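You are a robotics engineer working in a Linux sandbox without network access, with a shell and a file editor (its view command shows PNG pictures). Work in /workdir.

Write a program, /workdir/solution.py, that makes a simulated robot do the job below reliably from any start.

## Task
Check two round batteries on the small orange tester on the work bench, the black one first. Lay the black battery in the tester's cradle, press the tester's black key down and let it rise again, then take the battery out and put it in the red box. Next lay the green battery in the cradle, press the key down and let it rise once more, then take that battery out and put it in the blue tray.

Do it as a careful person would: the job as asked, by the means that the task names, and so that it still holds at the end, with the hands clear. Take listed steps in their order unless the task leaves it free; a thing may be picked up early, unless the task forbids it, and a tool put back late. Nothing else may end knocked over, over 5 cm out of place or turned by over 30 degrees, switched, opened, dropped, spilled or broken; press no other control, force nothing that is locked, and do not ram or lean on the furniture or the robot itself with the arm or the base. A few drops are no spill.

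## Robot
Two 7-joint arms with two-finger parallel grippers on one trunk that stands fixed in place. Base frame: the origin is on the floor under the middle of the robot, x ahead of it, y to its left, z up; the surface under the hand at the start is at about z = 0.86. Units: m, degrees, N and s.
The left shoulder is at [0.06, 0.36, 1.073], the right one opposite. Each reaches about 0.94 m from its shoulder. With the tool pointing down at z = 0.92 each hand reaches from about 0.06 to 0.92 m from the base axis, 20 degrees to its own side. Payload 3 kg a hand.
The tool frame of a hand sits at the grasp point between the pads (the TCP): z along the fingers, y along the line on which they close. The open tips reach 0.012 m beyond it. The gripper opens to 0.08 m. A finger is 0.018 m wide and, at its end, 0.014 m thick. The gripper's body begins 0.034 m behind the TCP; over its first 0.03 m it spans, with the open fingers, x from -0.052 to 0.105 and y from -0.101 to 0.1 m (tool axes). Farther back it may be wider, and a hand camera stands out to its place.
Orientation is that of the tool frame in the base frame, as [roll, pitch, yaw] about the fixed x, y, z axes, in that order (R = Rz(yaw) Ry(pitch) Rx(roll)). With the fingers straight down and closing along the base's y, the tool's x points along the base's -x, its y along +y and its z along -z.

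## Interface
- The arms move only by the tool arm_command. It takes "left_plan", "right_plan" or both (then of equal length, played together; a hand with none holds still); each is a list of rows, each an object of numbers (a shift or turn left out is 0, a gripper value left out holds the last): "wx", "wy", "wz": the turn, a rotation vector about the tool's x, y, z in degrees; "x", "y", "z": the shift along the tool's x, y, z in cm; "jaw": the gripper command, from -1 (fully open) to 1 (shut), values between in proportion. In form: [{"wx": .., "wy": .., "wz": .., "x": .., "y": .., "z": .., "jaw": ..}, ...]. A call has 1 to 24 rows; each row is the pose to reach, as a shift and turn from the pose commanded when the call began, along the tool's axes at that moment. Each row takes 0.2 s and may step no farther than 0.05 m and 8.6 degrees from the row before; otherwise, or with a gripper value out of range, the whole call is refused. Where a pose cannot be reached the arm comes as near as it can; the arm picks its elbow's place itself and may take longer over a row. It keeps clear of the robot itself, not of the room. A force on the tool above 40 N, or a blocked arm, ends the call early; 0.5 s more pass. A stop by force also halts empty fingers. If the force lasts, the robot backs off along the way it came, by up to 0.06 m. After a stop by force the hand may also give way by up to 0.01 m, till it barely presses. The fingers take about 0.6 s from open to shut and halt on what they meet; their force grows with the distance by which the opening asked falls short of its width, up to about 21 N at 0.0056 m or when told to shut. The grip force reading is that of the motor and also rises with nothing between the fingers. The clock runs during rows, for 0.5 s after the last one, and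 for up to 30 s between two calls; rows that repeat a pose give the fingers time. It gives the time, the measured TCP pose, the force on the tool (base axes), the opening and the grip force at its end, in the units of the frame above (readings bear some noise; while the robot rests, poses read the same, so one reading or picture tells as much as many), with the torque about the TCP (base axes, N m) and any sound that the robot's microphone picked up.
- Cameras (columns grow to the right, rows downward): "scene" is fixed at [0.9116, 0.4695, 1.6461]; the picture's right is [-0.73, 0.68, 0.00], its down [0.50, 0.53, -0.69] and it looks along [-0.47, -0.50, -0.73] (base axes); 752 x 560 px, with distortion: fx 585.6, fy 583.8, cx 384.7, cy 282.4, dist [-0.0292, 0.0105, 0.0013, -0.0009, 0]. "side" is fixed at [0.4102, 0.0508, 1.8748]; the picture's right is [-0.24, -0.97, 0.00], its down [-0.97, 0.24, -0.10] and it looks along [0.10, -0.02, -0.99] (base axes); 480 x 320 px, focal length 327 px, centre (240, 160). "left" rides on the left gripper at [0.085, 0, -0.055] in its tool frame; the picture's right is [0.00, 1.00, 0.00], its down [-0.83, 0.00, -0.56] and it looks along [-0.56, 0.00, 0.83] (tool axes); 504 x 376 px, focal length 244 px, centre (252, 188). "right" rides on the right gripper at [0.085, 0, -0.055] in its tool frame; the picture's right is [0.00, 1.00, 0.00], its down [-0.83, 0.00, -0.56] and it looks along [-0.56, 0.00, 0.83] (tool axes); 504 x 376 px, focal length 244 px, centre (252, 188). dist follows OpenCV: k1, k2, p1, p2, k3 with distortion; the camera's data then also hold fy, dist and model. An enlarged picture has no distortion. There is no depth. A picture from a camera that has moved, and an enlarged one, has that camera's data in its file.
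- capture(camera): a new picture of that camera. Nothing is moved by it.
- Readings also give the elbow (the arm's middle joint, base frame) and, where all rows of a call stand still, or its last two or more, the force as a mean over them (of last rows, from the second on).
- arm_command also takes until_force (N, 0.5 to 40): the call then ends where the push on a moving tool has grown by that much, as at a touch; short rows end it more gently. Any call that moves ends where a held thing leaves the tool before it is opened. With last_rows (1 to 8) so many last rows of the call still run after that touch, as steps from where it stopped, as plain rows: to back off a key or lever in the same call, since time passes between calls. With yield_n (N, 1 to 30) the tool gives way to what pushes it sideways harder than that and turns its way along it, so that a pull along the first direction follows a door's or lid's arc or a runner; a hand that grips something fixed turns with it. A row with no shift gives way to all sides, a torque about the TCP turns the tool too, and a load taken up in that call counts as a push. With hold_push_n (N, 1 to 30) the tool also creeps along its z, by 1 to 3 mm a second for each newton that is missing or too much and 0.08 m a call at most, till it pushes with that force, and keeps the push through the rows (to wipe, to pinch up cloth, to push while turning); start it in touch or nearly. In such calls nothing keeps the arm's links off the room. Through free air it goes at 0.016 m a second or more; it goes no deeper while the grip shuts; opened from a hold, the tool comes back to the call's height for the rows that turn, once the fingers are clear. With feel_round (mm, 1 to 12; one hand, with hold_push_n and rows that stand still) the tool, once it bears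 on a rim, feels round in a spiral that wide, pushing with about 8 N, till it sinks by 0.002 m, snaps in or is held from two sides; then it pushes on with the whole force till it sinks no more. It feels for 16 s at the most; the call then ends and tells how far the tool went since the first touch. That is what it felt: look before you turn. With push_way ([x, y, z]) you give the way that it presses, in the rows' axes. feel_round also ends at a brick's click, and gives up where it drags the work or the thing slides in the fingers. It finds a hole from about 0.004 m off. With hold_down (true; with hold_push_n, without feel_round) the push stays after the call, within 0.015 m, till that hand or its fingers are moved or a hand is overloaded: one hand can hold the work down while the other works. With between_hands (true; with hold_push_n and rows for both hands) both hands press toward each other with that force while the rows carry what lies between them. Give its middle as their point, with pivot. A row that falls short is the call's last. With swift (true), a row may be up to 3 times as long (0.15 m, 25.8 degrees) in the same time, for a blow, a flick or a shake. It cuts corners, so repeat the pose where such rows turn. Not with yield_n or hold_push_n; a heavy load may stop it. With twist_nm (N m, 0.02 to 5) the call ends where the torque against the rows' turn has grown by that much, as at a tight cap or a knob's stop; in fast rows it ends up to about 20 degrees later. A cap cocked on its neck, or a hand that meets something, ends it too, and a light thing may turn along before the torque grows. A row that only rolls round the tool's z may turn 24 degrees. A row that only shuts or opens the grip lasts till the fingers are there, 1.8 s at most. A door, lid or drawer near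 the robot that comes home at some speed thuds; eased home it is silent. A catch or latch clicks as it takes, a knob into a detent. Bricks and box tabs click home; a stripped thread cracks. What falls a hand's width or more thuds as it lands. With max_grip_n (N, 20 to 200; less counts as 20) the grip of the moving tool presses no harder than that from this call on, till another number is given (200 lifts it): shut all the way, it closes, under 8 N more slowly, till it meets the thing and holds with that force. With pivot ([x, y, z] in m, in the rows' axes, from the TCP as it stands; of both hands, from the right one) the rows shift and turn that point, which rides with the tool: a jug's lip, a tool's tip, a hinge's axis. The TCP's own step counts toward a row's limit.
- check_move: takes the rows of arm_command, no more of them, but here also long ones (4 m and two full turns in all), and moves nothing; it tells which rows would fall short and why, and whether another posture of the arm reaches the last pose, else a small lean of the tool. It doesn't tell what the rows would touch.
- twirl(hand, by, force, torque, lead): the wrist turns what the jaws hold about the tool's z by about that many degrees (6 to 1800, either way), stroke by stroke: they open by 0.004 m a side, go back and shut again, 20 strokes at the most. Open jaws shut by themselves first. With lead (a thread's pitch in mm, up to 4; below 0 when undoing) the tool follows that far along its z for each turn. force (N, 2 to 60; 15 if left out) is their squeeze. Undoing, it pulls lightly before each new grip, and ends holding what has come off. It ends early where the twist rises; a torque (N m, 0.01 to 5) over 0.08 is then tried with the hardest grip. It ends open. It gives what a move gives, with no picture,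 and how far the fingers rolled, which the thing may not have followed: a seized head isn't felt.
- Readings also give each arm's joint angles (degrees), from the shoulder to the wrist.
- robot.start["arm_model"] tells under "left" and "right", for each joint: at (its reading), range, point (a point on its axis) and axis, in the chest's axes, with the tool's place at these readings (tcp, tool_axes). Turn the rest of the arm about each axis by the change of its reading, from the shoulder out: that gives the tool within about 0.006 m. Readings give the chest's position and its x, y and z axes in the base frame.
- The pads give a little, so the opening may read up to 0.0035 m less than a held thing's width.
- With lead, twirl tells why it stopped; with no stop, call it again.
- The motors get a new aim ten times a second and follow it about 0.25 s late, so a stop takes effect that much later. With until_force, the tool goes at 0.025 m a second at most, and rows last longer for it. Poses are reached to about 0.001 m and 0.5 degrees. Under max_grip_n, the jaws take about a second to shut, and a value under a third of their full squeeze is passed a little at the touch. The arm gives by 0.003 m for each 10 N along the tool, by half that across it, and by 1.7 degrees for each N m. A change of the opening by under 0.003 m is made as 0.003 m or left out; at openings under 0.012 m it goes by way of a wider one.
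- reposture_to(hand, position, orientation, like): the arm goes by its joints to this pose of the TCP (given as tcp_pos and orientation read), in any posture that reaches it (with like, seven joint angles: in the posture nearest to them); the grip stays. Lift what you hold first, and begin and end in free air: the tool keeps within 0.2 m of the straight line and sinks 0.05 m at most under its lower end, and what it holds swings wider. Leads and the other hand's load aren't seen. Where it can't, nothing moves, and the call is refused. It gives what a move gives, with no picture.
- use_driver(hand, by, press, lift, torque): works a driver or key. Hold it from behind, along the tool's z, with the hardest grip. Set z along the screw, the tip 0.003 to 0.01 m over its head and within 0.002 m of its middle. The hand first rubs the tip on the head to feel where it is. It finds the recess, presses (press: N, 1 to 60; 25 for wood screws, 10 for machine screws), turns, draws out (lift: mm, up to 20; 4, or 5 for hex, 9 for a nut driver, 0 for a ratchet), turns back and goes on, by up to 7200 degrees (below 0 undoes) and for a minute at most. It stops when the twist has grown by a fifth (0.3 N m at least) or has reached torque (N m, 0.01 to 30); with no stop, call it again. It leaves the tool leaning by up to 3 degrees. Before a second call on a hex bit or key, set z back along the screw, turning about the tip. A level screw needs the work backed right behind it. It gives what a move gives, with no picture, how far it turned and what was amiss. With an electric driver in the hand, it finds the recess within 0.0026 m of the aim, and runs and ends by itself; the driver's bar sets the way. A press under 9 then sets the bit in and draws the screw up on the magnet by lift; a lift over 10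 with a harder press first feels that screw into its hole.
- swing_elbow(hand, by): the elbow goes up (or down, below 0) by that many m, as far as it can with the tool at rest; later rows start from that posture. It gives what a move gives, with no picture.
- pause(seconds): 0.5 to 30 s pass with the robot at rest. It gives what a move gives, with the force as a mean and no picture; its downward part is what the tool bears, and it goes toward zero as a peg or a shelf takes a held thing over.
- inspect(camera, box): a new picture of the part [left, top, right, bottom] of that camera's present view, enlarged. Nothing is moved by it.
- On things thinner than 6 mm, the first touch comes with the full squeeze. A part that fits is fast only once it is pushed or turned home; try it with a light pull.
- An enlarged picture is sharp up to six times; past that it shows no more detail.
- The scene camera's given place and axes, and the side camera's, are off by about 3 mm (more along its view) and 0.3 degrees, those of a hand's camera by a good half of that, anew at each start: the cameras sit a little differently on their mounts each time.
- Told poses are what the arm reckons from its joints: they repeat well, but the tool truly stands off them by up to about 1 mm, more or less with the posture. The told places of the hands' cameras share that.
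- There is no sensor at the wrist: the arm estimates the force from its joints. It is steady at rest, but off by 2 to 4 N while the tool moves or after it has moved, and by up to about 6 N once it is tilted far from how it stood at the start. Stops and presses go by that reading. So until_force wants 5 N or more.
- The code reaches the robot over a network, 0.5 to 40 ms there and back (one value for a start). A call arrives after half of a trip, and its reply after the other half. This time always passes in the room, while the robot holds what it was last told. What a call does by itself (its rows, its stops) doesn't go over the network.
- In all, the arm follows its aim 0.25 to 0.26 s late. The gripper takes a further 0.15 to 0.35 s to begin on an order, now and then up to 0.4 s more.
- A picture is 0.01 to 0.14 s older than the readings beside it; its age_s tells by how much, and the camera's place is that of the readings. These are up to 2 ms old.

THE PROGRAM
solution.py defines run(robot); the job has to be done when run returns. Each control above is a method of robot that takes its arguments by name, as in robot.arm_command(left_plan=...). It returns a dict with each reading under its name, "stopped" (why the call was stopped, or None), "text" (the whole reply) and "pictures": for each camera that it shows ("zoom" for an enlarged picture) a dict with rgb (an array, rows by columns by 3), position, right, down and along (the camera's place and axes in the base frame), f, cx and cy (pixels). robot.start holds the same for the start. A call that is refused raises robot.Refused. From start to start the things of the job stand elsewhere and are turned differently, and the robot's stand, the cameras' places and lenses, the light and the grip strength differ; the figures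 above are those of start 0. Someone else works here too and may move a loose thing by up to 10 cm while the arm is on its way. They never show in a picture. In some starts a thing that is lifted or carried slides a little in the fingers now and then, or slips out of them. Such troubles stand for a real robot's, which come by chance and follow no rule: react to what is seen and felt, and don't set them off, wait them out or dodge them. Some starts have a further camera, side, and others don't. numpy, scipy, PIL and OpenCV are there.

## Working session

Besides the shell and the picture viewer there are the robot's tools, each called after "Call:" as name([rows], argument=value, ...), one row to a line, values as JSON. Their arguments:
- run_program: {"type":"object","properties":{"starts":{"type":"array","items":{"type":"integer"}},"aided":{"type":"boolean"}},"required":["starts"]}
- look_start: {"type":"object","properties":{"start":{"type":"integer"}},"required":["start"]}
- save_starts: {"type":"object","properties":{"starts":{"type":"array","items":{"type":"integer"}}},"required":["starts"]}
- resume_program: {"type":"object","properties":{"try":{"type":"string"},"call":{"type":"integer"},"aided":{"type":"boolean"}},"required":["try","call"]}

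Start 0 reads:
time: 0.0
left_tcp_pos: [0.4903, 0.3037, 1.1981]
left_orientation: [-180.0, 0.0, -180.0]
left_ft_force: [0.0, 0.0, 0.0]
left_torque: [0.0, 0.0, 0.0]
left_finger_gap: 0.08
left_finger_force: 0.1
left_joint angles: [2.5, -22.9, 4.1, 123.7, 1.6, 79.2, 6.0]
left_elbow: [0.012, 0.356, 1.3961]
right_tcp_pos: [0.5366, -0.167, 1.16]
right_orientation: [179.9, 0.1, -180.0]
right_ft_force: [0.0, 0.0, 0.0]
right_torque: [0.0, 0.0, 0.0]
right_finger_gap: 0.08
right_finger_force: 0.0
right_joint angles: [16.1, -8.6, 5.6, 115.2, 0.9, 73.3, 21.3]
right_elbow: [0.09, -0.343, 1.3978]
chest position: [-0.0, -0.0, 1.073]
chest axes: [[1.0, 0.0, 0.0], [0.0, 1.0, 0.0], [0.0, 0.0, 1.0]]
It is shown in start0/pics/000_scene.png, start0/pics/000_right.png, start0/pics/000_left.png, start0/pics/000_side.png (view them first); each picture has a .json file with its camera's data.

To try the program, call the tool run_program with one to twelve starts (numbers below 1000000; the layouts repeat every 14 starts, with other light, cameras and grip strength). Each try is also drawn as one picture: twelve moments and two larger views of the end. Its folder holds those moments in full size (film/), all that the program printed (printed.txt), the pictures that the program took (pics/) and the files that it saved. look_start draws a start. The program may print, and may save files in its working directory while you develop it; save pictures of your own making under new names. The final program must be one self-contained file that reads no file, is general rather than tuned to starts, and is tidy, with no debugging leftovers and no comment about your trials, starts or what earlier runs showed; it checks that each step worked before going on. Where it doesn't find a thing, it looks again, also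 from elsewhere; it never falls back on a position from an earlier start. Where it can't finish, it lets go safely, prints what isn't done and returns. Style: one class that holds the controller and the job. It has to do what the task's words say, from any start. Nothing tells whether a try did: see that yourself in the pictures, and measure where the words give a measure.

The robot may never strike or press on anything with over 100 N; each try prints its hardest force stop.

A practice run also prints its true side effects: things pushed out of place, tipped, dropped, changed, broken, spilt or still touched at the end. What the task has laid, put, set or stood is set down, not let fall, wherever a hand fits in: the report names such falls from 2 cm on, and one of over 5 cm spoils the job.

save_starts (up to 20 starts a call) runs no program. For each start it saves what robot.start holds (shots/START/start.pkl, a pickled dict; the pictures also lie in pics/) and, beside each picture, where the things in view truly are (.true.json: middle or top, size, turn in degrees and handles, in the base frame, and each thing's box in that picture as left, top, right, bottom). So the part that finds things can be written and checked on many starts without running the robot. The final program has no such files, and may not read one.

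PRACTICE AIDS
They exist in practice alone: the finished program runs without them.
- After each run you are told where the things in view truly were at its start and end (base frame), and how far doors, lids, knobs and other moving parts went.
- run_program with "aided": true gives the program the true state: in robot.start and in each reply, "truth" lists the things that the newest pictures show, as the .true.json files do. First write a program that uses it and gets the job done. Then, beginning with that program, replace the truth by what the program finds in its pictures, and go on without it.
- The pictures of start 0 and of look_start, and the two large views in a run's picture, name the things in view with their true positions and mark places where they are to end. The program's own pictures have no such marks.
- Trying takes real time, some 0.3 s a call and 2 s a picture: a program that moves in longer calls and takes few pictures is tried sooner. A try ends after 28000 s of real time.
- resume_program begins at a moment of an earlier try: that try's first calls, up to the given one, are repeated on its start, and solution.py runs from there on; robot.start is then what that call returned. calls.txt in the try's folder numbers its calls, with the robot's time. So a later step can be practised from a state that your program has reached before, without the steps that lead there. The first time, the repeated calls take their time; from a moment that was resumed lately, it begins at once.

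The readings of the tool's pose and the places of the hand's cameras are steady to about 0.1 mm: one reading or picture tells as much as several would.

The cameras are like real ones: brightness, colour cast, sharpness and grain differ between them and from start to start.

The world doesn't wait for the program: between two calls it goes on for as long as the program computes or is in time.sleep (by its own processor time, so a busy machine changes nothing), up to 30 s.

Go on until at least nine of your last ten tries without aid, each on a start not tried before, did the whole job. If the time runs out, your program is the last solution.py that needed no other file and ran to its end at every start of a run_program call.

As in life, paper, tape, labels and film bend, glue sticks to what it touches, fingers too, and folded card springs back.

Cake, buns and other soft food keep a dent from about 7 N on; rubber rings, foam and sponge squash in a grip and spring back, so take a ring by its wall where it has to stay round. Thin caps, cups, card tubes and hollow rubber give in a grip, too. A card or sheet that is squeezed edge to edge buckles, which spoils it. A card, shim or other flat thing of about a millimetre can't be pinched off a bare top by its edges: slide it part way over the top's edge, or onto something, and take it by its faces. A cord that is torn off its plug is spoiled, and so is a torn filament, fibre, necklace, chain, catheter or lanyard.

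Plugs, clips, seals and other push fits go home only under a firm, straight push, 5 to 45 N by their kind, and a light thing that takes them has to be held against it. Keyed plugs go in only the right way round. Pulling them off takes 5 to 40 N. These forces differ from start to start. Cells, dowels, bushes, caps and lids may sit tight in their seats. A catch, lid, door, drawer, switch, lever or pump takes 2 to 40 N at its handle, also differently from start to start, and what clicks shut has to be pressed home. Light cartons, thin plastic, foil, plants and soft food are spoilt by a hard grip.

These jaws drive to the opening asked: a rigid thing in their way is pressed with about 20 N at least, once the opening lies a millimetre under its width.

```bash
cd /workdir; ls -laR . | head -50; for f in start0/pics/*.json; do echo $f; cat $f; echo; done
```

```text
.:
total 16
drwxr-xr-x  4 agent agent 4096 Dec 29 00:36 .
drwxr-xr-x 22 root  root  4096 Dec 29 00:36 ..
drwxr-xr-x  2 agent agent 4096 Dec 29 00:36 pics
drwxr-xr-x  3 agent agent 4096 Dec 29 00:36 start0

./pics:
total 8
drwxr-xr-x 2 agent agent 4096 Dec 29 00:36 .
drwxr-xr-x 4 agent agent 4096 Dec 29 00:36 ..

./start0:
total 12
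drwxr-xr-x 3 agent agent 4096 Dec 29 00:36 .
drwxr-xr-x 4 agent agent 4096 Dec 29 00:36 ..
drwxr-xr-x 2 agent agent 4096 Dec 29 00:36 pics

./start0/pics:
total 1540
drwxr-xr-x 2 agent agent   4096 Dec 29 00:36 .
drwxr-xr-x 3 agent agent   4096 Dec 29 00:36 ..
-rw-r--r-- 1 agent agent    195 Jan  1  1970 000_left.json
-rw-r--r-- 1 agent agent 272812 Jan  1  1970 000_left.png
-rw-r--r-- 1 agent agent    197 Jan  1  1970 000_right.json
-rw-r--r-- 1 agent agent 275612 Jan  1  1970 000_right.png
-rw-r--r-- 1 agent agent    275 Jan  1  1970 000_scene.json
-rw-r--r-- 1 agent agent 719585 Jan  1  1970 000_scene.png
-rw-r--r-- 1 agent agent    198 Jan  1  1970 000_side.json
-rw-r--r-- 1 agent agent 274453 Jan  1  1970 000_side.png
start0/pics/000_left.json
{"position": [0.4051, 0.3045, 1.2529], "right": [0.0009, 1.0, -0.002], "down": [0.8262, 0.0004, 0.5634], "along": [0.5634, -0.0021, -0.8262], "f": 244.4, "cx": 252.0, "cy": 188.0, "age_s": 0.095}
start0/pics/000_right.json
{"position": [0.4504, -0.1665, 1.215], "right": [0.0005, 1.0, -0.0004], "down": [0.8256, -0.0003, 0.5643], "along": [0.5643, -0.0006, -0.8256], "f": 244.4, "cx": 252.0, "cy": 188.0, "age_s": 0.102}
start0/pics/000_scene.json
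{"position": [0.9116, 0.4695, 1.6461], "right": [-0.7312, 0.6822, 0.0], "down": [0.4961, 0.5317, -0.6865], "along": [-0.4683, -0.5019, -0.7271], "f": 585.6, "cx": 384.7, "cy": 282.4, "fy": 583.8, "dist": [-0.0292, 0.0105, 0.0013, -0.0009, 0], "model": "radial", "age_s": 0.1}
start0/pics/000_side.json
{"position": [0.4102, 0.0508, 1.8748], "right": [-0.2384, -0.9712, 0.0], "down": [-0.966, 0.2372, -0.1029], "along": [0.0999, -0.0245, -0.9947], "f": 326.7, "cx": 240.0, "cy": 160.0, "age_s": 0.079}
```

View /workdir/start0/pics/000_scene.png

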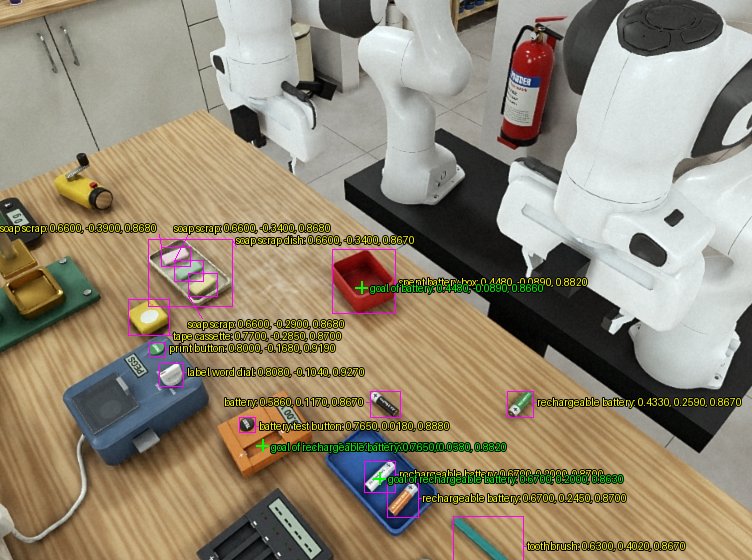

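View /workdir/start0/pics/000_right.png

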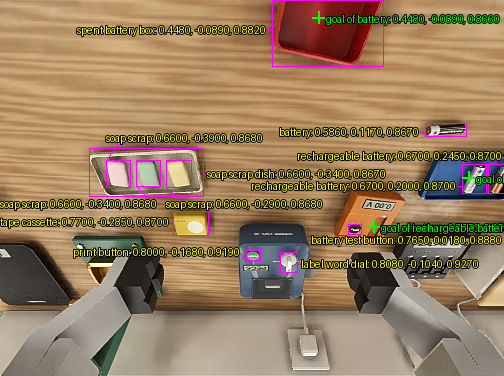

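View /workdir/start0/pics/000_left.png

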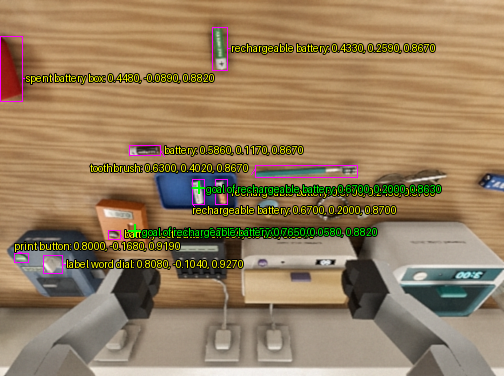

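View /workdir/start0/pics/000_side.png

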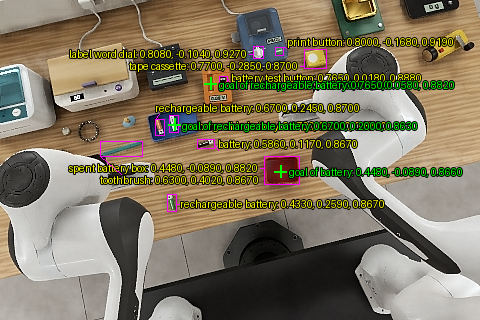

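Call:
save_starts(starts=[0,1,2,3,4,5,6,7,8,9,10,11,12,13,14,15,16,17,18,19])

```text
shots/0: start.pkl, pics/000_scene.true.json, pics/000_right.true.json, pics/000_left.true.json, pics/000_side.true.json
shots/1: start.pkl, pics/000_scene.true.json, pics/000_right.true.json, pics/000_left.true.json, pics/000_side.true.json
shots/2: start.pkl, pics/000_scene.true.json, pics/000_right.true.json, pics/000_left.true.json, pics/000_side.true.json
shots/3: start.pkl, pics/000_scene.true.json, pics/000_right.true.json, pics/000_left.true.json, pics/000_side.true.json
shots/4: start.pkl, pics/000_scene.true.json, pics/000_right.true.json, pics/000_left.true.json, pics/000_side.true.json
shots/5: start.pkl, pics/000_scene.true.json, pics/000_right.true.json, pics/000_left.true.json, pics/000_side.true.json
shots/6: start.pkl, pics/000_scene.true.json, pics/000_right.true.json, pics/000_left.true.json, pics/000_side.true.json
shots/7: start.pkl, pics/000_scene.true.json, pics/000_right.true.json, pics/000_left.true.json, pics/000_side.true.json
shots/8: start.pkl, pics/000_scene.true.json, pics/000_right.true.json, pics/000_left.true.json, pics/000_side.true.json
shots/9: start.pkl, pics/000_scene.true.json, pics/000_right.true.json, pics/000_left.true.json, pics/000_side.true.json
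shots/10: start.pkl, pics/000_scene.true.json, pics/000_right.true.json, pics/000_left.true.json, pics/000_side.true.json
shots/11: start.pkl, pics/000_scene.true.json, pics/000_right.true.json, pics/000_left.true.json, pics/000_side.true.json
shots/12: start.pkl, pics/000_scene.true.json, pics/000_right.true.json, pics/000_left.true.json, pics/000_side.true.json
shots/13: start.pkl, pics/000_scene.true.json, pics/000_right.true.json, pics/000_left.true.json, pics/000_side.true.json
shots/14: start.pkl, pics/000_scene.true.json, pics/000_right.true.json, pics/000_left.true.json, pics/000_side.true.json
shots/15: start.pkl, pics/000_scene.true.json, pics/000_right.true.json, pics/000_left.true.json, pics/000_side.true.json
shots/16: start.pkl, pics/000_scene.true.json, pics/000_right.true.json, pics/000_left.true.json, pics/000_side.true.json
shots/17: start.pkl, pics/000_scene.true.json, pics/000_right.true.json, pics/000_left.true.json, pics/000_side.true.json
shots/18: start.pkl, pics/000_scene.true.json, pics/000_right.true.json, pics/000_left.true.json, pics/000_side.true.json
shots/19: start.pkl, pics/000_scene.true.json, pics/000_right.true.json, pics/000_left.true.json, pics/000_side.true.json
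```

```bash
cd /workdir; ls -R shots | head -40; python3 -V; nproc; free -g; python3 -c "import cv2, scipy, numpy; print(cv2.__version__, scipy.__version__, numpy.__version__)"; pip list 2>/dev/null
```

```text
shots:
0
1
10
11
12
13
14
15
16
17
18
19
2
3
4
5
6
7
8
9

shots/0:
pics
start.pkl

shots/0/pics:
000_left.json
000_left.png
000_left.true.json
000_right.json
000_right.png
000_right.true.json
000_scene.json
000_scene.png
000_scene.true.json
000_side.json
000_side.png
000_side.true.json

Python 3.13.15
2
               total        used        free      shared  buff/cache   available
Mem:               3           0           3           0           0           3
Swap:              0           0           0
4.12.0 1.16.1 2.3.5
```

```bash
cd /workdir; cat shots/0/pics/000_scene.true.json; echo; python3 -c "
import pickle
s=pickle.load(open('shots/0/start.pkl','rb'))
for k,v in s.items():
    if k=='pictures':
        for c,p in v.items(): print(c,{a:(b if a!='rgb' else b.shape) for a,b in p.items()})
    else: print(repr(k),':',repr(v))
"
```

```text
{"time_s": 0.0, "things": [{"name": "battery", "centre": [0.586, 0.117, 0.867], "size": [0.05, 0.013, 0.013], "yaw": -86.0, "tilt": 0, "foot_top_z": [0.86, 0.873], "box": [370, 391, 400, 417]}, {"name": "battery tester cradle", "top": [0.765, 0.058, 0.882], "size": [0.018, 0.054], "yaw": -98.0}, {"name": "battery test button", "centre": [0.765, 0.018, 0.888], "handles": [[0.765, 0.018, 0.892]], "moves": "slides", "axis": [0.0, 0.0, -1.0], "now": -0.0, "shut_open": [0.0, 0.003], "box": [239, 417, 255, 432]}, {"name": "spent battery box", "centre": [0.448, -0.089, 0.882], "size": [0.1, 0.08, 0.045], "yaw": -101.0, "tilt": 0, "foot_top_z": [0.86, 0.905], "box": [332, 249, 395, 313]}, {"name": "rechargeable battery", "centre":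 [0.433, 0.259, 0.867], "size": [0.05, 0.013, 0.013], "yaw": 4.0, "tilt": 0, "foot_top_z": [0.86, 0.873], "box": [507, 391, 533, 417]}, {"name": "battery tray", "top": [0.67, 0.2, 0.863], "size": [0.138, 0.073], "yaw": -90.0}, {"name": "soap scrap", "centre": [0.66, -0.29, 0.868], "size": [0.03, 0.048, 0.011], "yaw": 98.0, "tilt": 0, "foot_top_z": [0.863, 0.874], "box": [188, 273, 217, 296]}, {"name": "print button", "centre": [0.8, -0.168, 0.919], "handles": [[0.8, -0.168, 0.923]], "moves": "slides", "axis": [0.0, 0.0, -1.0], "now": -0.0, "shut_open": [0.0, 0.003], "box": [149, 342, 165, 356]}, {"name": "soap scrap", "centre": [0.66, -0.34, 0.868], "size": [0.03, 0.048, 0.011], "yaw": 90.0, "tilt": 0, "foot_top_z": [0.863, 0.874], "box": [174, 260, 203, 281]}, {"name": "label word dial", "centre": [0.808, -0.104, 0.927], "handles": [[0.808, -0.104, 0.935]], "moves": "turns", "axis": [0.0, 0.0, -1.0], "pivot": [0.808, -0.104, 0.919], "now": -0.0, "shut_open": [-60.0, 60.0], "box": [159, 363, 183, 386]}, {"name": "soap scrap dish", "centre": [0.66, -0.34, 0.867], "size": [0.17, 0.08, 0.014], "yaw": -87.0, "tilt": 0, "foot_top_z": [0.86, 0.874], "box": [148, 239, 232, 306]}, {"name": "toothbrush", "centre": [0.63, 0.402, 0.867], "size": [0.184, 0.012, 0.015], "yaw": 94.0, "tilt": 0, "foot_top_z": [0.86, 0.875], "box": [453, 516, 523, 572]}, {"name": "rechargeable battery", "centre": [0.67, 0.245, 0.87], "size": [0.05, 0.013, 0.013], "yaw": -174.0, "tilt": 0, "foot_top_z": [0.863, 0.876], "box": [387, 483, 418, 517]}, {"name": "soap scrap", "centre": [0.66, -0.39, 0.868], "size": [0.03, 0.048, 0.011], "yaw": 82.0, "tilt": 0, "foot_top_z": [0.863, 0.874], "box": [161, 247, 190, 266]}, {"name": "rechargeable battery", "centre": [0.67, 0.2, 0.87], "size": [0.05, 0.013, 0.013],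 "yaw": -177.0, "tilt": 0, "foot_top_z": [0.863, 0.876], "box": [364, 461, 395, 492]}, {"name": "tape cassette", "centre": [0.77, -0.285, 0.87], "size": [0.06, 0.05, 0.02], "yaw": -90.0, "tilt": 0, "foot_top_z": [0.86, 0.88], "box": [128, 299, 169, 335]}]}
'stopped' : None
'text' : 'time: 0.0\nleft_tcp_pos: [0.4903, 0.3037, 1.1981]\nleft_orientation: [-180.0, 0.0, -180.0]\nleft_ft_force: [0.0, 0.0, 0.0]\nleft_torque: [0.0, 0.0, 0.0]\nleft_finger_gap: 0.08\nleft_finger_force: 0.1\nleft_joint angles: [2.5, -22.9, 4.1, 123.7, 1.6, 79.2, 6.0]\nleft_elbow: [0.012, 0.356, 1.3961]\nright_tcp_pos: [0.5366, -0.167, 1.16]\nright_orientation: [179.9, 0.1, -180.0]\nright_ft_force: [0.0, 0.0, 0.0]\nright_torque: [0.0, 0.0, 0.0]\nright_finger_gap: 0.08\nright_finger_force: 0.0\nright_joint angles: [16.1, -8.6, 5.6, 115.2, 0.9, 73.3, 21.3]\nright_elbow: [0.09, -0.343, 1.3978]\nchest position: [-0.0, -0.0, 1.073]\nchest axes: [[1.0, 0.0, 0.0], [0.0, 1.0, 0.0], [0.0, 0.0, 1.0]]'
'time' : 0.0
'left_tcp_pos' : [0.4903, 0.3037, 1.1981]
'left_orientation' : [-180.0, 0.0, -180.0]
'left_ft_force' : [0.0, 0.0, 0.0]
'left_torque' : [0.0, 0.0, 0.0]
'left_finger_gap' : 0.08
'left_finger_force' : 0.1
'left_joint angles' : [2.5, -22.9, 4.1, 123.7, 1.6, 79.2, 6.0]
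'left_elbow' : [0.012, 0.356, 1.3961]
'right_tcp_pos' : [0.5366, -0.167, 1.16]
'right_orientation' : [179.9, 0.1, -180.0]
'right_ft_force' : [0.0, 0.0, 0.0]
'right_torque' : [0.0, 0.0, 0.0]
'right_finger_gap' : 0.08
'right_finger_force' : 0.0
'right_joint angles' : [16.1, -8.6, 5.6, 115.2, 0.9, 73.3, 21.3]
'right_elbow' : [0.09, -0.343, 1.3978]
'chest position' : [-0.0, -0.0, 1.073]
'chest axes' : [[1.0, 0.0, 0.0], [0.0, 1.0, 0.0], [0.0, 0.0, 1.0]]
scene {'position': array([0.9116, 0.4695, 1.6461]), 'right': array([-0.7312,  0.6822,  0.    ]), 'down': array([ 0.4961,  0.5317, -0.6865]), 'along': array([-0.4683, -0.5019, -0.7271]), 'f': 585.6, 'cx': 384.7, 'cy': 282.4, 'fy': 583.8, 'dist': array([-0.0292,  0.0105,  0.0013, -0.0009,  0.    ]), 'model': 'radial', 'age_s': 0.1, 'rgb': (560, 752, 3)}
right {'position': array([ 0.4504, -0.1665,  1.215 ]), 'right': array([ 5.e-04,  1.e+00, -4.e-04]), 'down': array([ 8.256e-01, -3.000e-04,  5.643e-01]), 'along': array([ 5.643e-01, -6.000e-04, -8.256e-01]), 'f': 244.4, 'cx': 252.0, 'cy': 188.0, 'age_s': 0.102, 'rgb': (376, 504, 3)}
left {'position': array([0.4051, 0.3045, 1.2529]), 'right': array([ 9.e-04,  1.e+00, -2.e-03]), 'down': array([8.262e-01, 4.000e-04, 5.634e-01]), 'along': array([ 0.5634, -0.0021, -0.8262]), 'f': 244.4, 'cx': 252.0, 'cy': 188.0, 'age_s': 0.095, 'rgb': (376, 504, 3)}
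side {'position': array([0.4102, 0.0508, 1.8748]), 'right': array([-0.2384, -0.9712,  0.    ]), 'down': array([-0.966 ,  0.2372, -0.1029]), 'along': array([ 0.0999, -0.0245, -0.9947]), 'f': 326.7, 'cx': 240.0, 'cy': 160.0, 'age_s': 0.079, 'rgb': (320, 480, 3)}
'arm_model' : {'left': {'at': [2.54, -22.94, 4.07, 123.73, 1.63, 79.15, 5.98], 'range': [[-164.0, 164.0], [-99.0, 99.0], [-164.0, 164.0], [6.0, 174.0], [-164.0, 164.0], [-33.0, 179.0], [-209.0, 119.0]], 'point': [[0.06, 0.36, 0.0], [0.06, 0.36, 0.0], [-0.0631, 0.3655, 0.291], [0.0124, 0.3562, 0.3231], [0.4027, 0.3129, 0.3319], [0.4027, 0.3129, 0.3319], [0.4902, 0.3037, 0.2249]], 'axis': [[0.0, 0.0, -1.0], [0.0444, 0.999, 0.0], [0.3894, -0.0173, -0.9209], [0.1096, 0.9936, 0.0277], [-0.9768, 0.1025, 0.188], [0.1043, 0.9945, -0.0003], [-0.0001, 0.0003, 1.0]], 'slides': [False, False, False, False, False, False, False], 'tcp': [0.4902, 0.3037, 0.1249], 'tool_axes': [[-1.0, 0.0001, -0.0001], [0.0001, 1.0, -0.0003], [0.0001, -0.0003, -1.0]]}, 'right': {'at': [16.06, -8.62, 5.59, 115.22, 0.92, 73.28, 21.3], 'range': [[-164.0, 164.0], [-99.0, 99.0], [-164.0, 164.0], [6.0, 174.0], [-164.0, 164.0], [-33.0, 179.0], [-209.0, 119.0]], 'point': [[0.06, -0.36, 0.0], [0.06, -0.36, 0.0], [0.0145, -0.3731, 0.3124], [0.0903, -0.3429, 0.3247], [0.4545, -0.1993, 0.2938], [0.4545, -0.1993, 0.2938], [0.5366, -0.1671, 0.1869]], 'axis': [[0.0, 0.0, 1.0], [-0.2766, 0.961, 0.0], [-0.144, -0.0415, 0.9887], [-0.3679, 0.9297, -0.0146], [0.8924, 0.3487, -0.2864], [-0.3637, 0.9315, 0.0008], [0.001, 0.0012, -1.0]], 'slides': [False, False, False, False, False, False, False], 'tcp': [0.5367, -0.167, 0.0869], 'tool_axes': [[-1.0, -0.0005, -0.001], [-0.0005, 1.0, 0.0012], [0.001, 0.0012, -1.0]]}}
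```

```bash
cd /workdir; mkdir -p w; python3 -c "
import pickle,cv2,numpy as np
for g in range(4):
    ims=[]
    for i in range(g*4,g*4+4):
        s=pickle.load(open(f'shots/{i}/start.pkl','rb'))
        im=s['pictures']['scene']['rgb'][:,:,::-1].copy()
        im=cv2.resize(im,(752,560))
        cv2.putText(im,str(i),(10,30),0,1,(0,0,255),2)
        ims.append(im)
    cv2.imwrite(f'w/sc{g}.png',np.vstack([np.hstack(ims[:2]),np.hstack(ims[2:])]))
"
```

```text
(no output)
```

View /workdir/w/sc0.png

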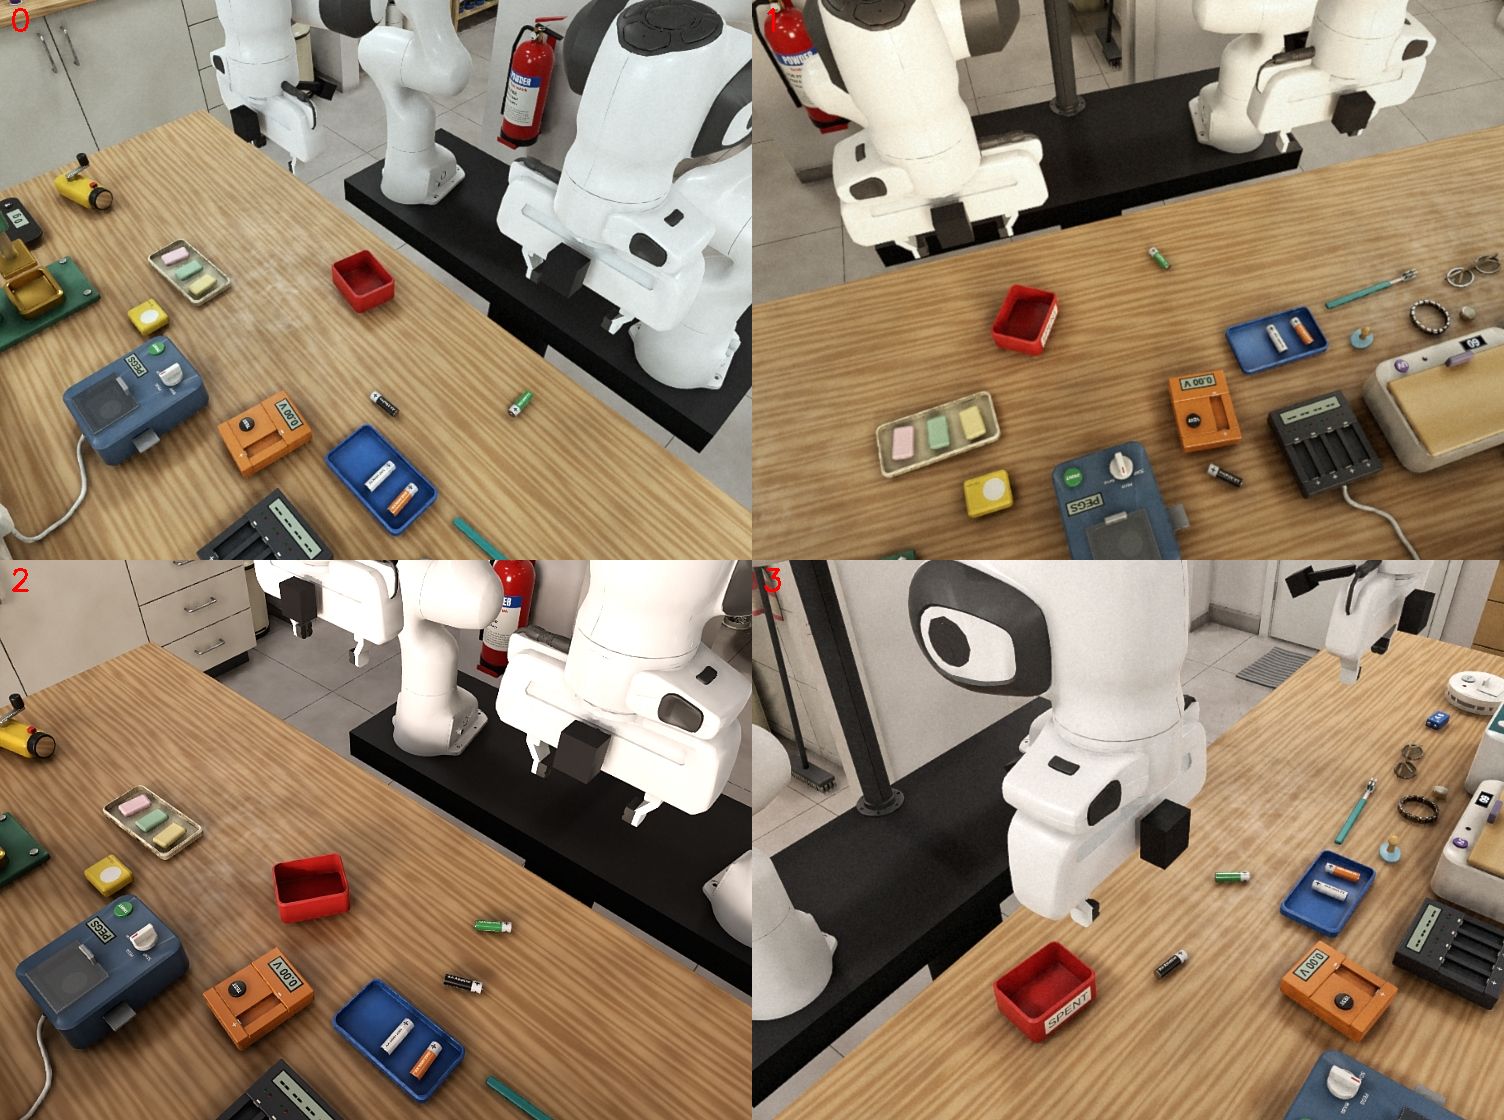

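View /workdir/w/sc1.png

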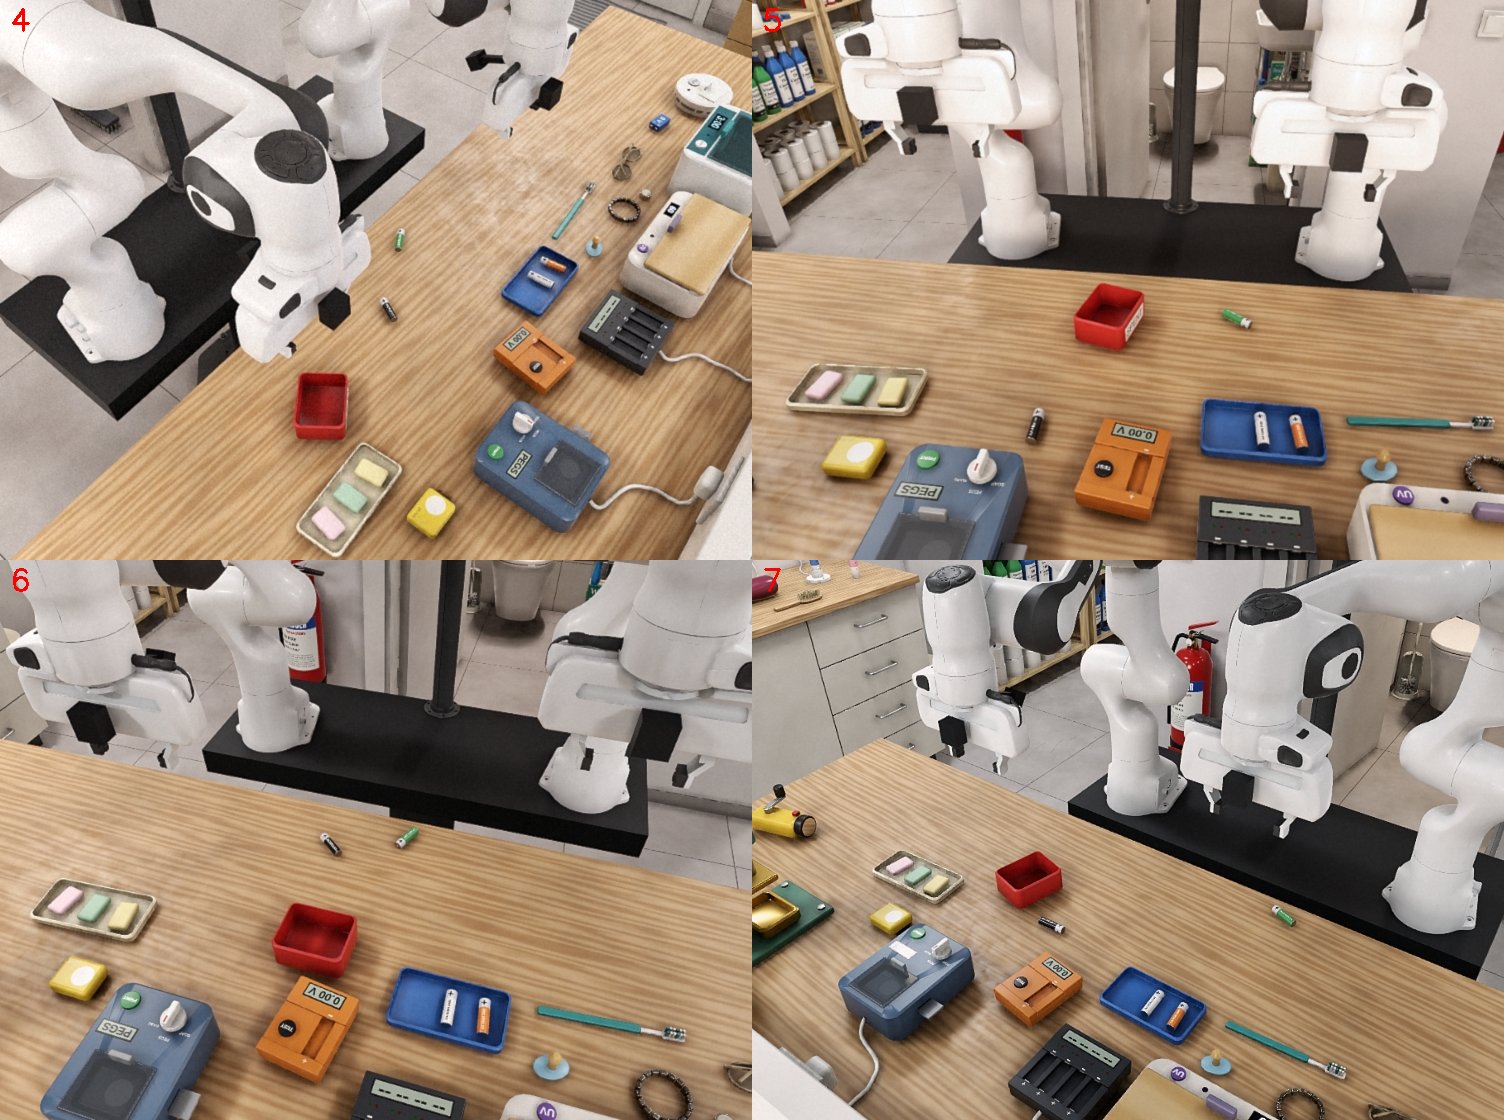

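```bash
cd /workdir; python3 -c "
import pickle,json,glob
for i in range(20):
    s=pickle.load(open(f'shots/{i}/start.pkl','rb'))
    T={}
    for f in glob.glob(f'shots/{i}/pics/*.true.json'):
        for t in json.load(open(f))['things']:
            T[(t['name'],tuple(t.get('centre',t.get('top'))))]=t
    print(i,list(s['pictures']),s['left_tcp_pos'],s['right_tcp_pos'],s['chest position'], s['pictures']['scene']['position'])
    for (n,c),t in sorted(T.items()):
        if 'batter' in n: print('    ',n.replace('battery','B'),c,t.get('size'),t.get('yaw'))
" | head -150
```

```text
0 ['scene', 'right', 'left', 'side'] [0.4903, 0.3037, 1.1981] [0.5366, -0.167, 1.16] [-0.0, -0.0, 1.073] [0.9116 0.4695 1.6461]
     B (0.586, 0.117, 0.867) [0.05, 0.013, 0.013] -86.0
     B test button (0.765, 0.018, 0.888) None None
     B tester cradle (0.765, 0.058, 0.882) [0.018, 0.054] -98.0
     B tray (0.67, 0.2, 0.863) [0.138, 0.073] -90.0
     rechargeable B (0.433, 0.259, 0.867) [0.05, 0.013, 0.013] 4.0
     rechargeable B (0.67, 0.2, 0.87) [0.05, 0.013, 0.013] -177.0
     rechargeable B (0.67, 0.245, 0.87) [0.05, 0.013, 0.013] -174.0
     spent B box (0.448, -0.089, 0.882) [0.1, 0.08, 0.045] -101.0
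1 ['scene', 'right', 'left', 'side'] [0.5815, 0.1771, 1.2178] [0.5897, -0.2667, 1.1942] [-0.0, 0.0, 1.073] [ 1.0448 -0.2061  1.7062]
     B (0.847, -0.015, 0.867) [0.05, 0.013, 0.013] -134.0
     B test button (0.765, -0.032, 0.888) None None
     B tester cradle (0.765, 0.008, 0.882) [0.018, 0.054] -98.0
     B tray (0.67, 0.15, 0.863) [0.138, 0.073] -90.0
     B tray (0.67, 0.15, 0.868) [0.15, 0.085, 0.016] -90.0
     rechargeable B (0.456, 0.025, 0.867) [0.05, 0.013, 0.013] -162.0
     rechargeable B (0.67, 0.15, 0.87) [0.05, 0.013, 0.013] -177.0
     rechargeable B (0.67, 0.195, 0.87) [0.05, 0.013, 0.013] -174.0
     spent B box (0.518, -0.227, 0.882) [0.1, 0.08, 0.045] 147.0
2 ['scene', 'right', 'left', 'side'] [0.4969, 0.1723, 1.2054] [0.483, -0.1792, 1.212] [0.0, 0.0001, 1.073] [0.9399 0.3236 1.5912]
     B (0.557, 0.113, 0.867) [0.05, 0.013, 0.013] 116.0
     B test button (0.765, -0.082, 0.888) None None
     B tester (0.75, -0.06, 0.875) [0.085, 0.11, 0.03] -98.0
     B tester cradle (0.765, -0.042, 0.882) [0.018, 0.054] -98.0
     B tray (0.67, 0.1, 0.863) [0.138, 0.073] -90.0
     B tray (0.67, 0.1, 0.868) [0.15, 0.085, 0.016] -90.0
     rechargeable B (0.457, 0.088, 0.867) [0.05, 0.013, 0.013] 127.0
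     rechargeable B (0.67, 0.1, 0.87) [0.05, 0.013, 0.013] -177.0
     rechargeable B (0.67, 0.145, 0.87) [0.05, 0.013, 0.013] -174.0
     spent B box (0.589, -0.138, 0.882) [0.1, 0.08, 0.045] -34.0
3 ['scene', 'right', 'left', 'side'] [0.6347, 0.1864, 1.2009] [0.6011, -0.2412, 1.1658] [-0.0, 0.0002, 1.0732] [ 0.8517 -0.5684  1.5562]
     B (0.561, -0.088, 0.867) [0.05, 0.013, 0.013] 79.0
     B test button (0.765, -0.032, 0.888) None None
     B tester cradle (0.765, 0.008, 0.882) [0.018, 0.054] -98.0
     B tray (0.67, 0.15, 0.863) [0.138, 0.073] -90.0
     B tray (0.67, 0.15, 0.868) [0.15, 0.085, 0.016] -90.0
     rechargeable B (0.544, 0.097, 0.867) [0.05, 0.013, 0.013] 37.0
     rechargeable B (0.67, 0.15, 0.87) [0.05, 0.013, 0.013] -177.0
     rechargeable B (0.67, 0.195, 0.87) [0.05, 0.013, 0.013] -174.0
     spent B box (0.468, -0.219, 0.882) [0.1, 0.08, 0.045] 81.0
4 ['scene', 'right', 'left', 'side'] [0.556, 0.1841, 1.1729] [0.5621, -0.3299, 1.1734] [0.0001, -0.0002, 1.073] [ 0.9629 -0.6924  1.9329]
     B (0.489, -0.077, 0.867) [0.05, 0.013, 0.013] 153.0
     B test button (0.765, -0.032, 0.888) None None
     B tester cradle (0.765, 0.008, 0.882) [0.018, 0.054] -98.0
     B tray (0.67, 0.15, 0.863) [0.138, 0.073] -90.0
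     B tray (0.67, 0.15, 0.868) [0.15, 0.085, 0.016] -90.0
     rechargeable B (0.403, 0.069, 0.867) [0.05, 0.013, 0.013] 120.0
     rechargeable B (0.67, 0.15, 0.87) [0.05, 0.013, 0.013] -177.0
     rechargeable B (0.67, 0.195, 0.87) [0.05, 0.013, 0.013] -174.0
     spent B box (0.53, -0.304, 0.882) [0.1, 0.08, 0.045] 127.0
5 ['scene', 'right', 'left', 'side'] [0.517, 0.2105, 1.1296] [0.5301, -0.2608, 1.1706] [-0.0001, -0.0002, 1.0731] [1.1788 0.0579 1.4411]
     B (0.694, -0.133, 0.867) [0.05, 0.013, 0.013] -179.0
     B test button (0.765, -0.032, 0.888) None None
     B tester cradle (0.765, 0.008, 0.882) [0.018, 0.054] -98.0
     B tray (0.67, 0.15, 0.863) [0.138, 0.073] -90.0
     B tray (0.67, 0.15, 0.868) [0.15, 0.085, 0.016] -90.0
     rechargeable B (0.445, 0.123, 0.867) [0.05, 0.013, 0.013] 55.0
     rechargeable B (0.67, 0.15, 0.87) [0.05, 0.013, 0.013] -177.0
     rechargeable B (0.67, 0.195, 0.87) [0.05, 0.013, 0.013] -174.0
     spent B box (0.48, -0.072, 0.882) [0.1, 0.08, 0.045] 165.0
6 ['scene', 'right', 'left', 'side'] [0.6027, 0.333, 1.2058] [0.6638, -0.2102, 1.1513] [-0.0001, -0.0, 1.0731] [1.1211 0.2343 1.5663]
     B (0.482, -0.05, 0.867) [0.05, 0.013, 0.013] -129.0
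     B test button (0.815, 0.018, 0.888) None None
     B tester cradle (0.815, 0.058, 0.882) [0.018, 0.054] -98.0
     B tray (0.72, 0.2, 0.863) [0.138, 0.073] -90.0
     rechargeable B (0.431, 0.065, 0.867) [0.05, 0.013, 0.013] -23.0
     spent B box (0.677, 0.001, 0.882) [0.1, 0.08, 0.045] -90.0
7 ['scene', 'right', 'left', 'side'] [0.5592, 0.1782, 1.1878] [0.6212, -0.2646, 1.1628] [0.0001, 0.0001, 1.073] [1.2984 0.5183 1.7402]
     B (0.621, -0.143, 0.867) [0.05, 0.013, 0.013] 94.0
     B test button (0.765, -0.082, 0.888) None None
     B tester cradle (0.765, -0.042, 0.882) [0.018, 0.054] -98.0
     B tray (0.67, 0.1, 0.863) [0.138, 0.073] -90.0
     B tray (0.67, 0.1, 0.868) [0.15, 0.085, 0.016] -90.0
     rechargeable B (0.373, 0.177, 0.867) [0.05, 0.013, 0.013] -112.0
     rechargeable B (0.67, 0.1, 0.87) [0.05, 0.013, 0.013] -177.0
     rechargeable B (0.67, 0.145, 0.87) [0.05, 0.013, 0.013] -174.0
     spent B box (0.563, -0.245, 0.882) [0.1, 0.08, 0.045] -15.0
8 ['scene', 'right', 'left', 'side'] [0.6425, 0.2643, 1.1506] [0.5452, -0.2875, 1.1746] [-0.0, 0.0, 1.0729] [ 1.1436 -0.1936  1.4487]
     B (0.46, -0.18, 0.867) [0.05, 0.013, 0.013] 118.0
     B test button (0.715, -0.032, 0.888) None None
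     B tester cradle (0.715, 0.008, 0.882) [0.018, 0.054] -98.0
     B tray (0.62, 0.15, 0.863) [0.138, 0.073] -90.0
     B tray (0.62, 0.15, 0.868) [0.15, 0.085, 0.016] -90.0
     rechargeable B (0.321, 0.046, 0.867) [0.05, 0.013, 0.013] 112.0
     rechargeable B (0.62, 0.15, 0.87) [0.05, 0.013, 0.013] -177.0
     rechargeable B (0.62, 0.195, 0.87) [0.05, 0.013, 0.013] -174.0
     spent B box (0.632, -0.185, 0.882) [0.1, 0.08, 0.045] 66.0
9 ['scene', 'right', 'left', 'side'] [0.5517, 0.2434, 1.1676] [0.5238, -0.237, 1.1381] [-0.0, -0.0001, 1.0729] [ 0.8582 -0.2185  1.6985]
     B (0.43, -0.164, 0.867) [0.05, 0.013, 0.013] 47.0
     B test button (0.715, -0.032, 0.888) None None
     B tester cradle (0.715, 0.008, 0.882) [0.018, 0.054] -98.0
     B tray (0.62, 0.15, 0.863) [0.138, 0.073] -90.0
     B tray (0.62, 0.15, 0.868) [0.15, 0.085, 0.016] -90.0
     rechargeable B (0.469, 0.25, 0.867) [0.05, 0.013, 0.013] 47.0
     rechargeable B (0.62, 0.15, 0.87) [0.05, 0.013, 0.013] -177.0
     rechargeable B (0.62, 0.195, 0.87) [0.05, 0.013, 0.013] -174.0
     spent B box (0.584, -0.102, 0.882) [0.1, 0.08, 0.045] -89.0
10 ['scene', 'right', 'left', 'side'] [0.5077, 0.1462, 1.1668] [0.4976, -0.2844, 1.1345] [-0.0, -0.0002, 1.073] [0.9977 0.3078 1.571 ]
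     B (0.452, -0.133, 0.867) [0.05, 0.013, 0.013] -64.0
     B test button (0.765, -0.032, 0.888) None None
     B tester cradle (0.765, 0.008, 0.882) [0.018, 0.054] -98.0
     B tray (0.67, 0.15, 0.863) [0.138, 0.073] -90.0
     B tray (0.67, 0.15, 0.868) [0.15, 0.085, 0.016] -90.0
     rechargeable B (0.535, 0.046, 0.867) [0.05, 0.013, 0.013] 65.0
     rechargeable B (0.67, 0.15, 0.87) [0.05, 0.013, 0.013] -177.0
     rechargeable B (0.67, 0.195, 0.87) [0.05, 0.013, 0.013] -174.0
     spent B box (0.638, -0.214, 0.882) [0.1, 0.08, 0.045] -34.0
11 ['scene', 'right', 'left', 'side'] [0.5539, 0.1672, 1.1337] [0.4505, -0.2831, 1.1435] [-0.0001, -0.0, 1.0729] [ 0.8952 -0.6499  1.4853]
     B (0.681, -0.197, 0.867) [0.05, 0.013, 0.013] -134.0
     B test button (0.765, -0.032, 0.888) None None
     B tester (0.75, -0.01, 0.875) [0.085, 0.11, 0.03] -98.0
     B tester cradle (0.765, 0.008, 0.882) [0.018, 0.054] -98.0
     B tray (0.67, 0.15, 0.863) [0.138, 0.073] -90.0
     B tray (0.67, 0.15, 0.868) [0.15, 0.085, 0.016] -90.0
     rechargeable B (0.432, 0.131, 0.867) [0.05, 0.013, 0.013] 49.0
     rechargeable B (0.67, 0.15, 0.87) [0.05, 0.013, 0.013] -177.0
     rechargeable B (0.67, 0.195, 0.87) [0.05, 0.013, 0.013] -174.0
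     spent B box (0.475, -0.286, 0.882) [0.1, 0.08, 0.045] -25.0
12 ['scene', 'right', 'left', 'side'] [0.3329, 0.0413, 1.1196] [0.5184, -0.3813, 1.158] [-0.0001, 0.0001, 1.0731] [ 1.1059 -0.1248  1.6228]
     B (0.718, -0.257, 0.867) [0.05, 0.013, 0.013] -80.0
     B test button (0.765, -0.082, 0.888) None None
     B tester cradle (0.765, -0.042, 0.882) [0.018, 0.054] -98.0
     B tray (0.67, 0.1, 0.863) [0.138, 0.073] -90.0
     B tray (0.67, 0.1, 0.868) [0.15, 0.085, 0.016] -90.0
     rechargeable B (0.479, -0.146, 0.867) [0.05, 0.013, 0.013] 164.0
     rechargeable B (0.67, 0.1, 0.87) [0.05, 0.013, 0.013] -177.0
     rechargeable B (0.67, 0.145, 0.87) [0.05, 0.013, 0.013] -174.0
     spent B box (0.591, -0.276, 0.882) [0.1, 0.08, 0.045] 8.0
13 ['scene', 'right', 'left', 'side'] [0.4834, 0.1956, 1.1694] [0.5607, -0.2971, 1.1941] [0.0001, 0.0, 1.0729] [ 0.9421 -0.3196  1.6452]
     B (0.445, -0.041, 0.867) [0.05, 0.013, 0.013] -144.0
     B test button (0.765, -0.082, 0.888) None None
     B tester cradle (0.765, -0.042, 0.882) [0.018, 0.054] -98.0
     B tray (0.67, 0.1, 0.863) [0.138, 0.073] -90.0
     B tray (0.67, 0.1, 0.868) [0.15, 0.085, 0.016] -90.0
     rechargeable B (0.39, 0.075, 0.867) [0.05, 0.013, 0.013] -32.0
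     rechargeable B (0.67, 0.1, 0.87) [0.05, 0.013, 0.013] -177.0
     rechargeable B (0.67, 0.145, 0.87) [0.05, 0.013, 0.013] -174.0
     spent B box (0.492, -0.119, 0.882) [0.1, 0.08, 0.045] 179.0
14 ['scene', 'right', 'left', 'side'] [0.5444, 0.3637, 1.1741] [0.5133, -0.1102, 1.199] [-0.0, -0.0001, 1.073] [1.342  0.535  1.7916]
     B (0.586, 0.117, 0.867) [0.05, 0.013, 0.013] -86.0
     B test button (0.765, 0.018, 0.888) None None
     B tester cradle (0.765, 0.058, 0.882) [0.018, 0.054] -98.0
     B tray (0.67, 0.2, 0.863) [0.138, 0.073] -90.0
     B tray (0.67, 0.2, 0.868) [0.15, 0.085, 0.016] -90.0
     rechargeable B (0.433, 0.259, 0.867) [0.05, 0.013, 0.013] 4.0
     rechargeable B (0.67, 0.2, 0.87) [0.05, 0.013, 0.013] -177.0
     rechargeable B (0.67, 0.245, 0.87) [0.05, 0.013, 0.013] -174.0
     spent B box (0.448, -0.089, 0.882) [0.1, 0.08, 0.045] -101.0
15 ['scene', 'right', 'left', 'side'] [0.4881, 0.1801, 1.1474] [0.5306, -0.2564, 1.1803] [-0.0001, 0.0, 1.0729] [ 0.7697 -0.7188  1.4718]
     B (0.847, -0.015, 0.867) [0.05, 0.013, 0.013] -134.0
```

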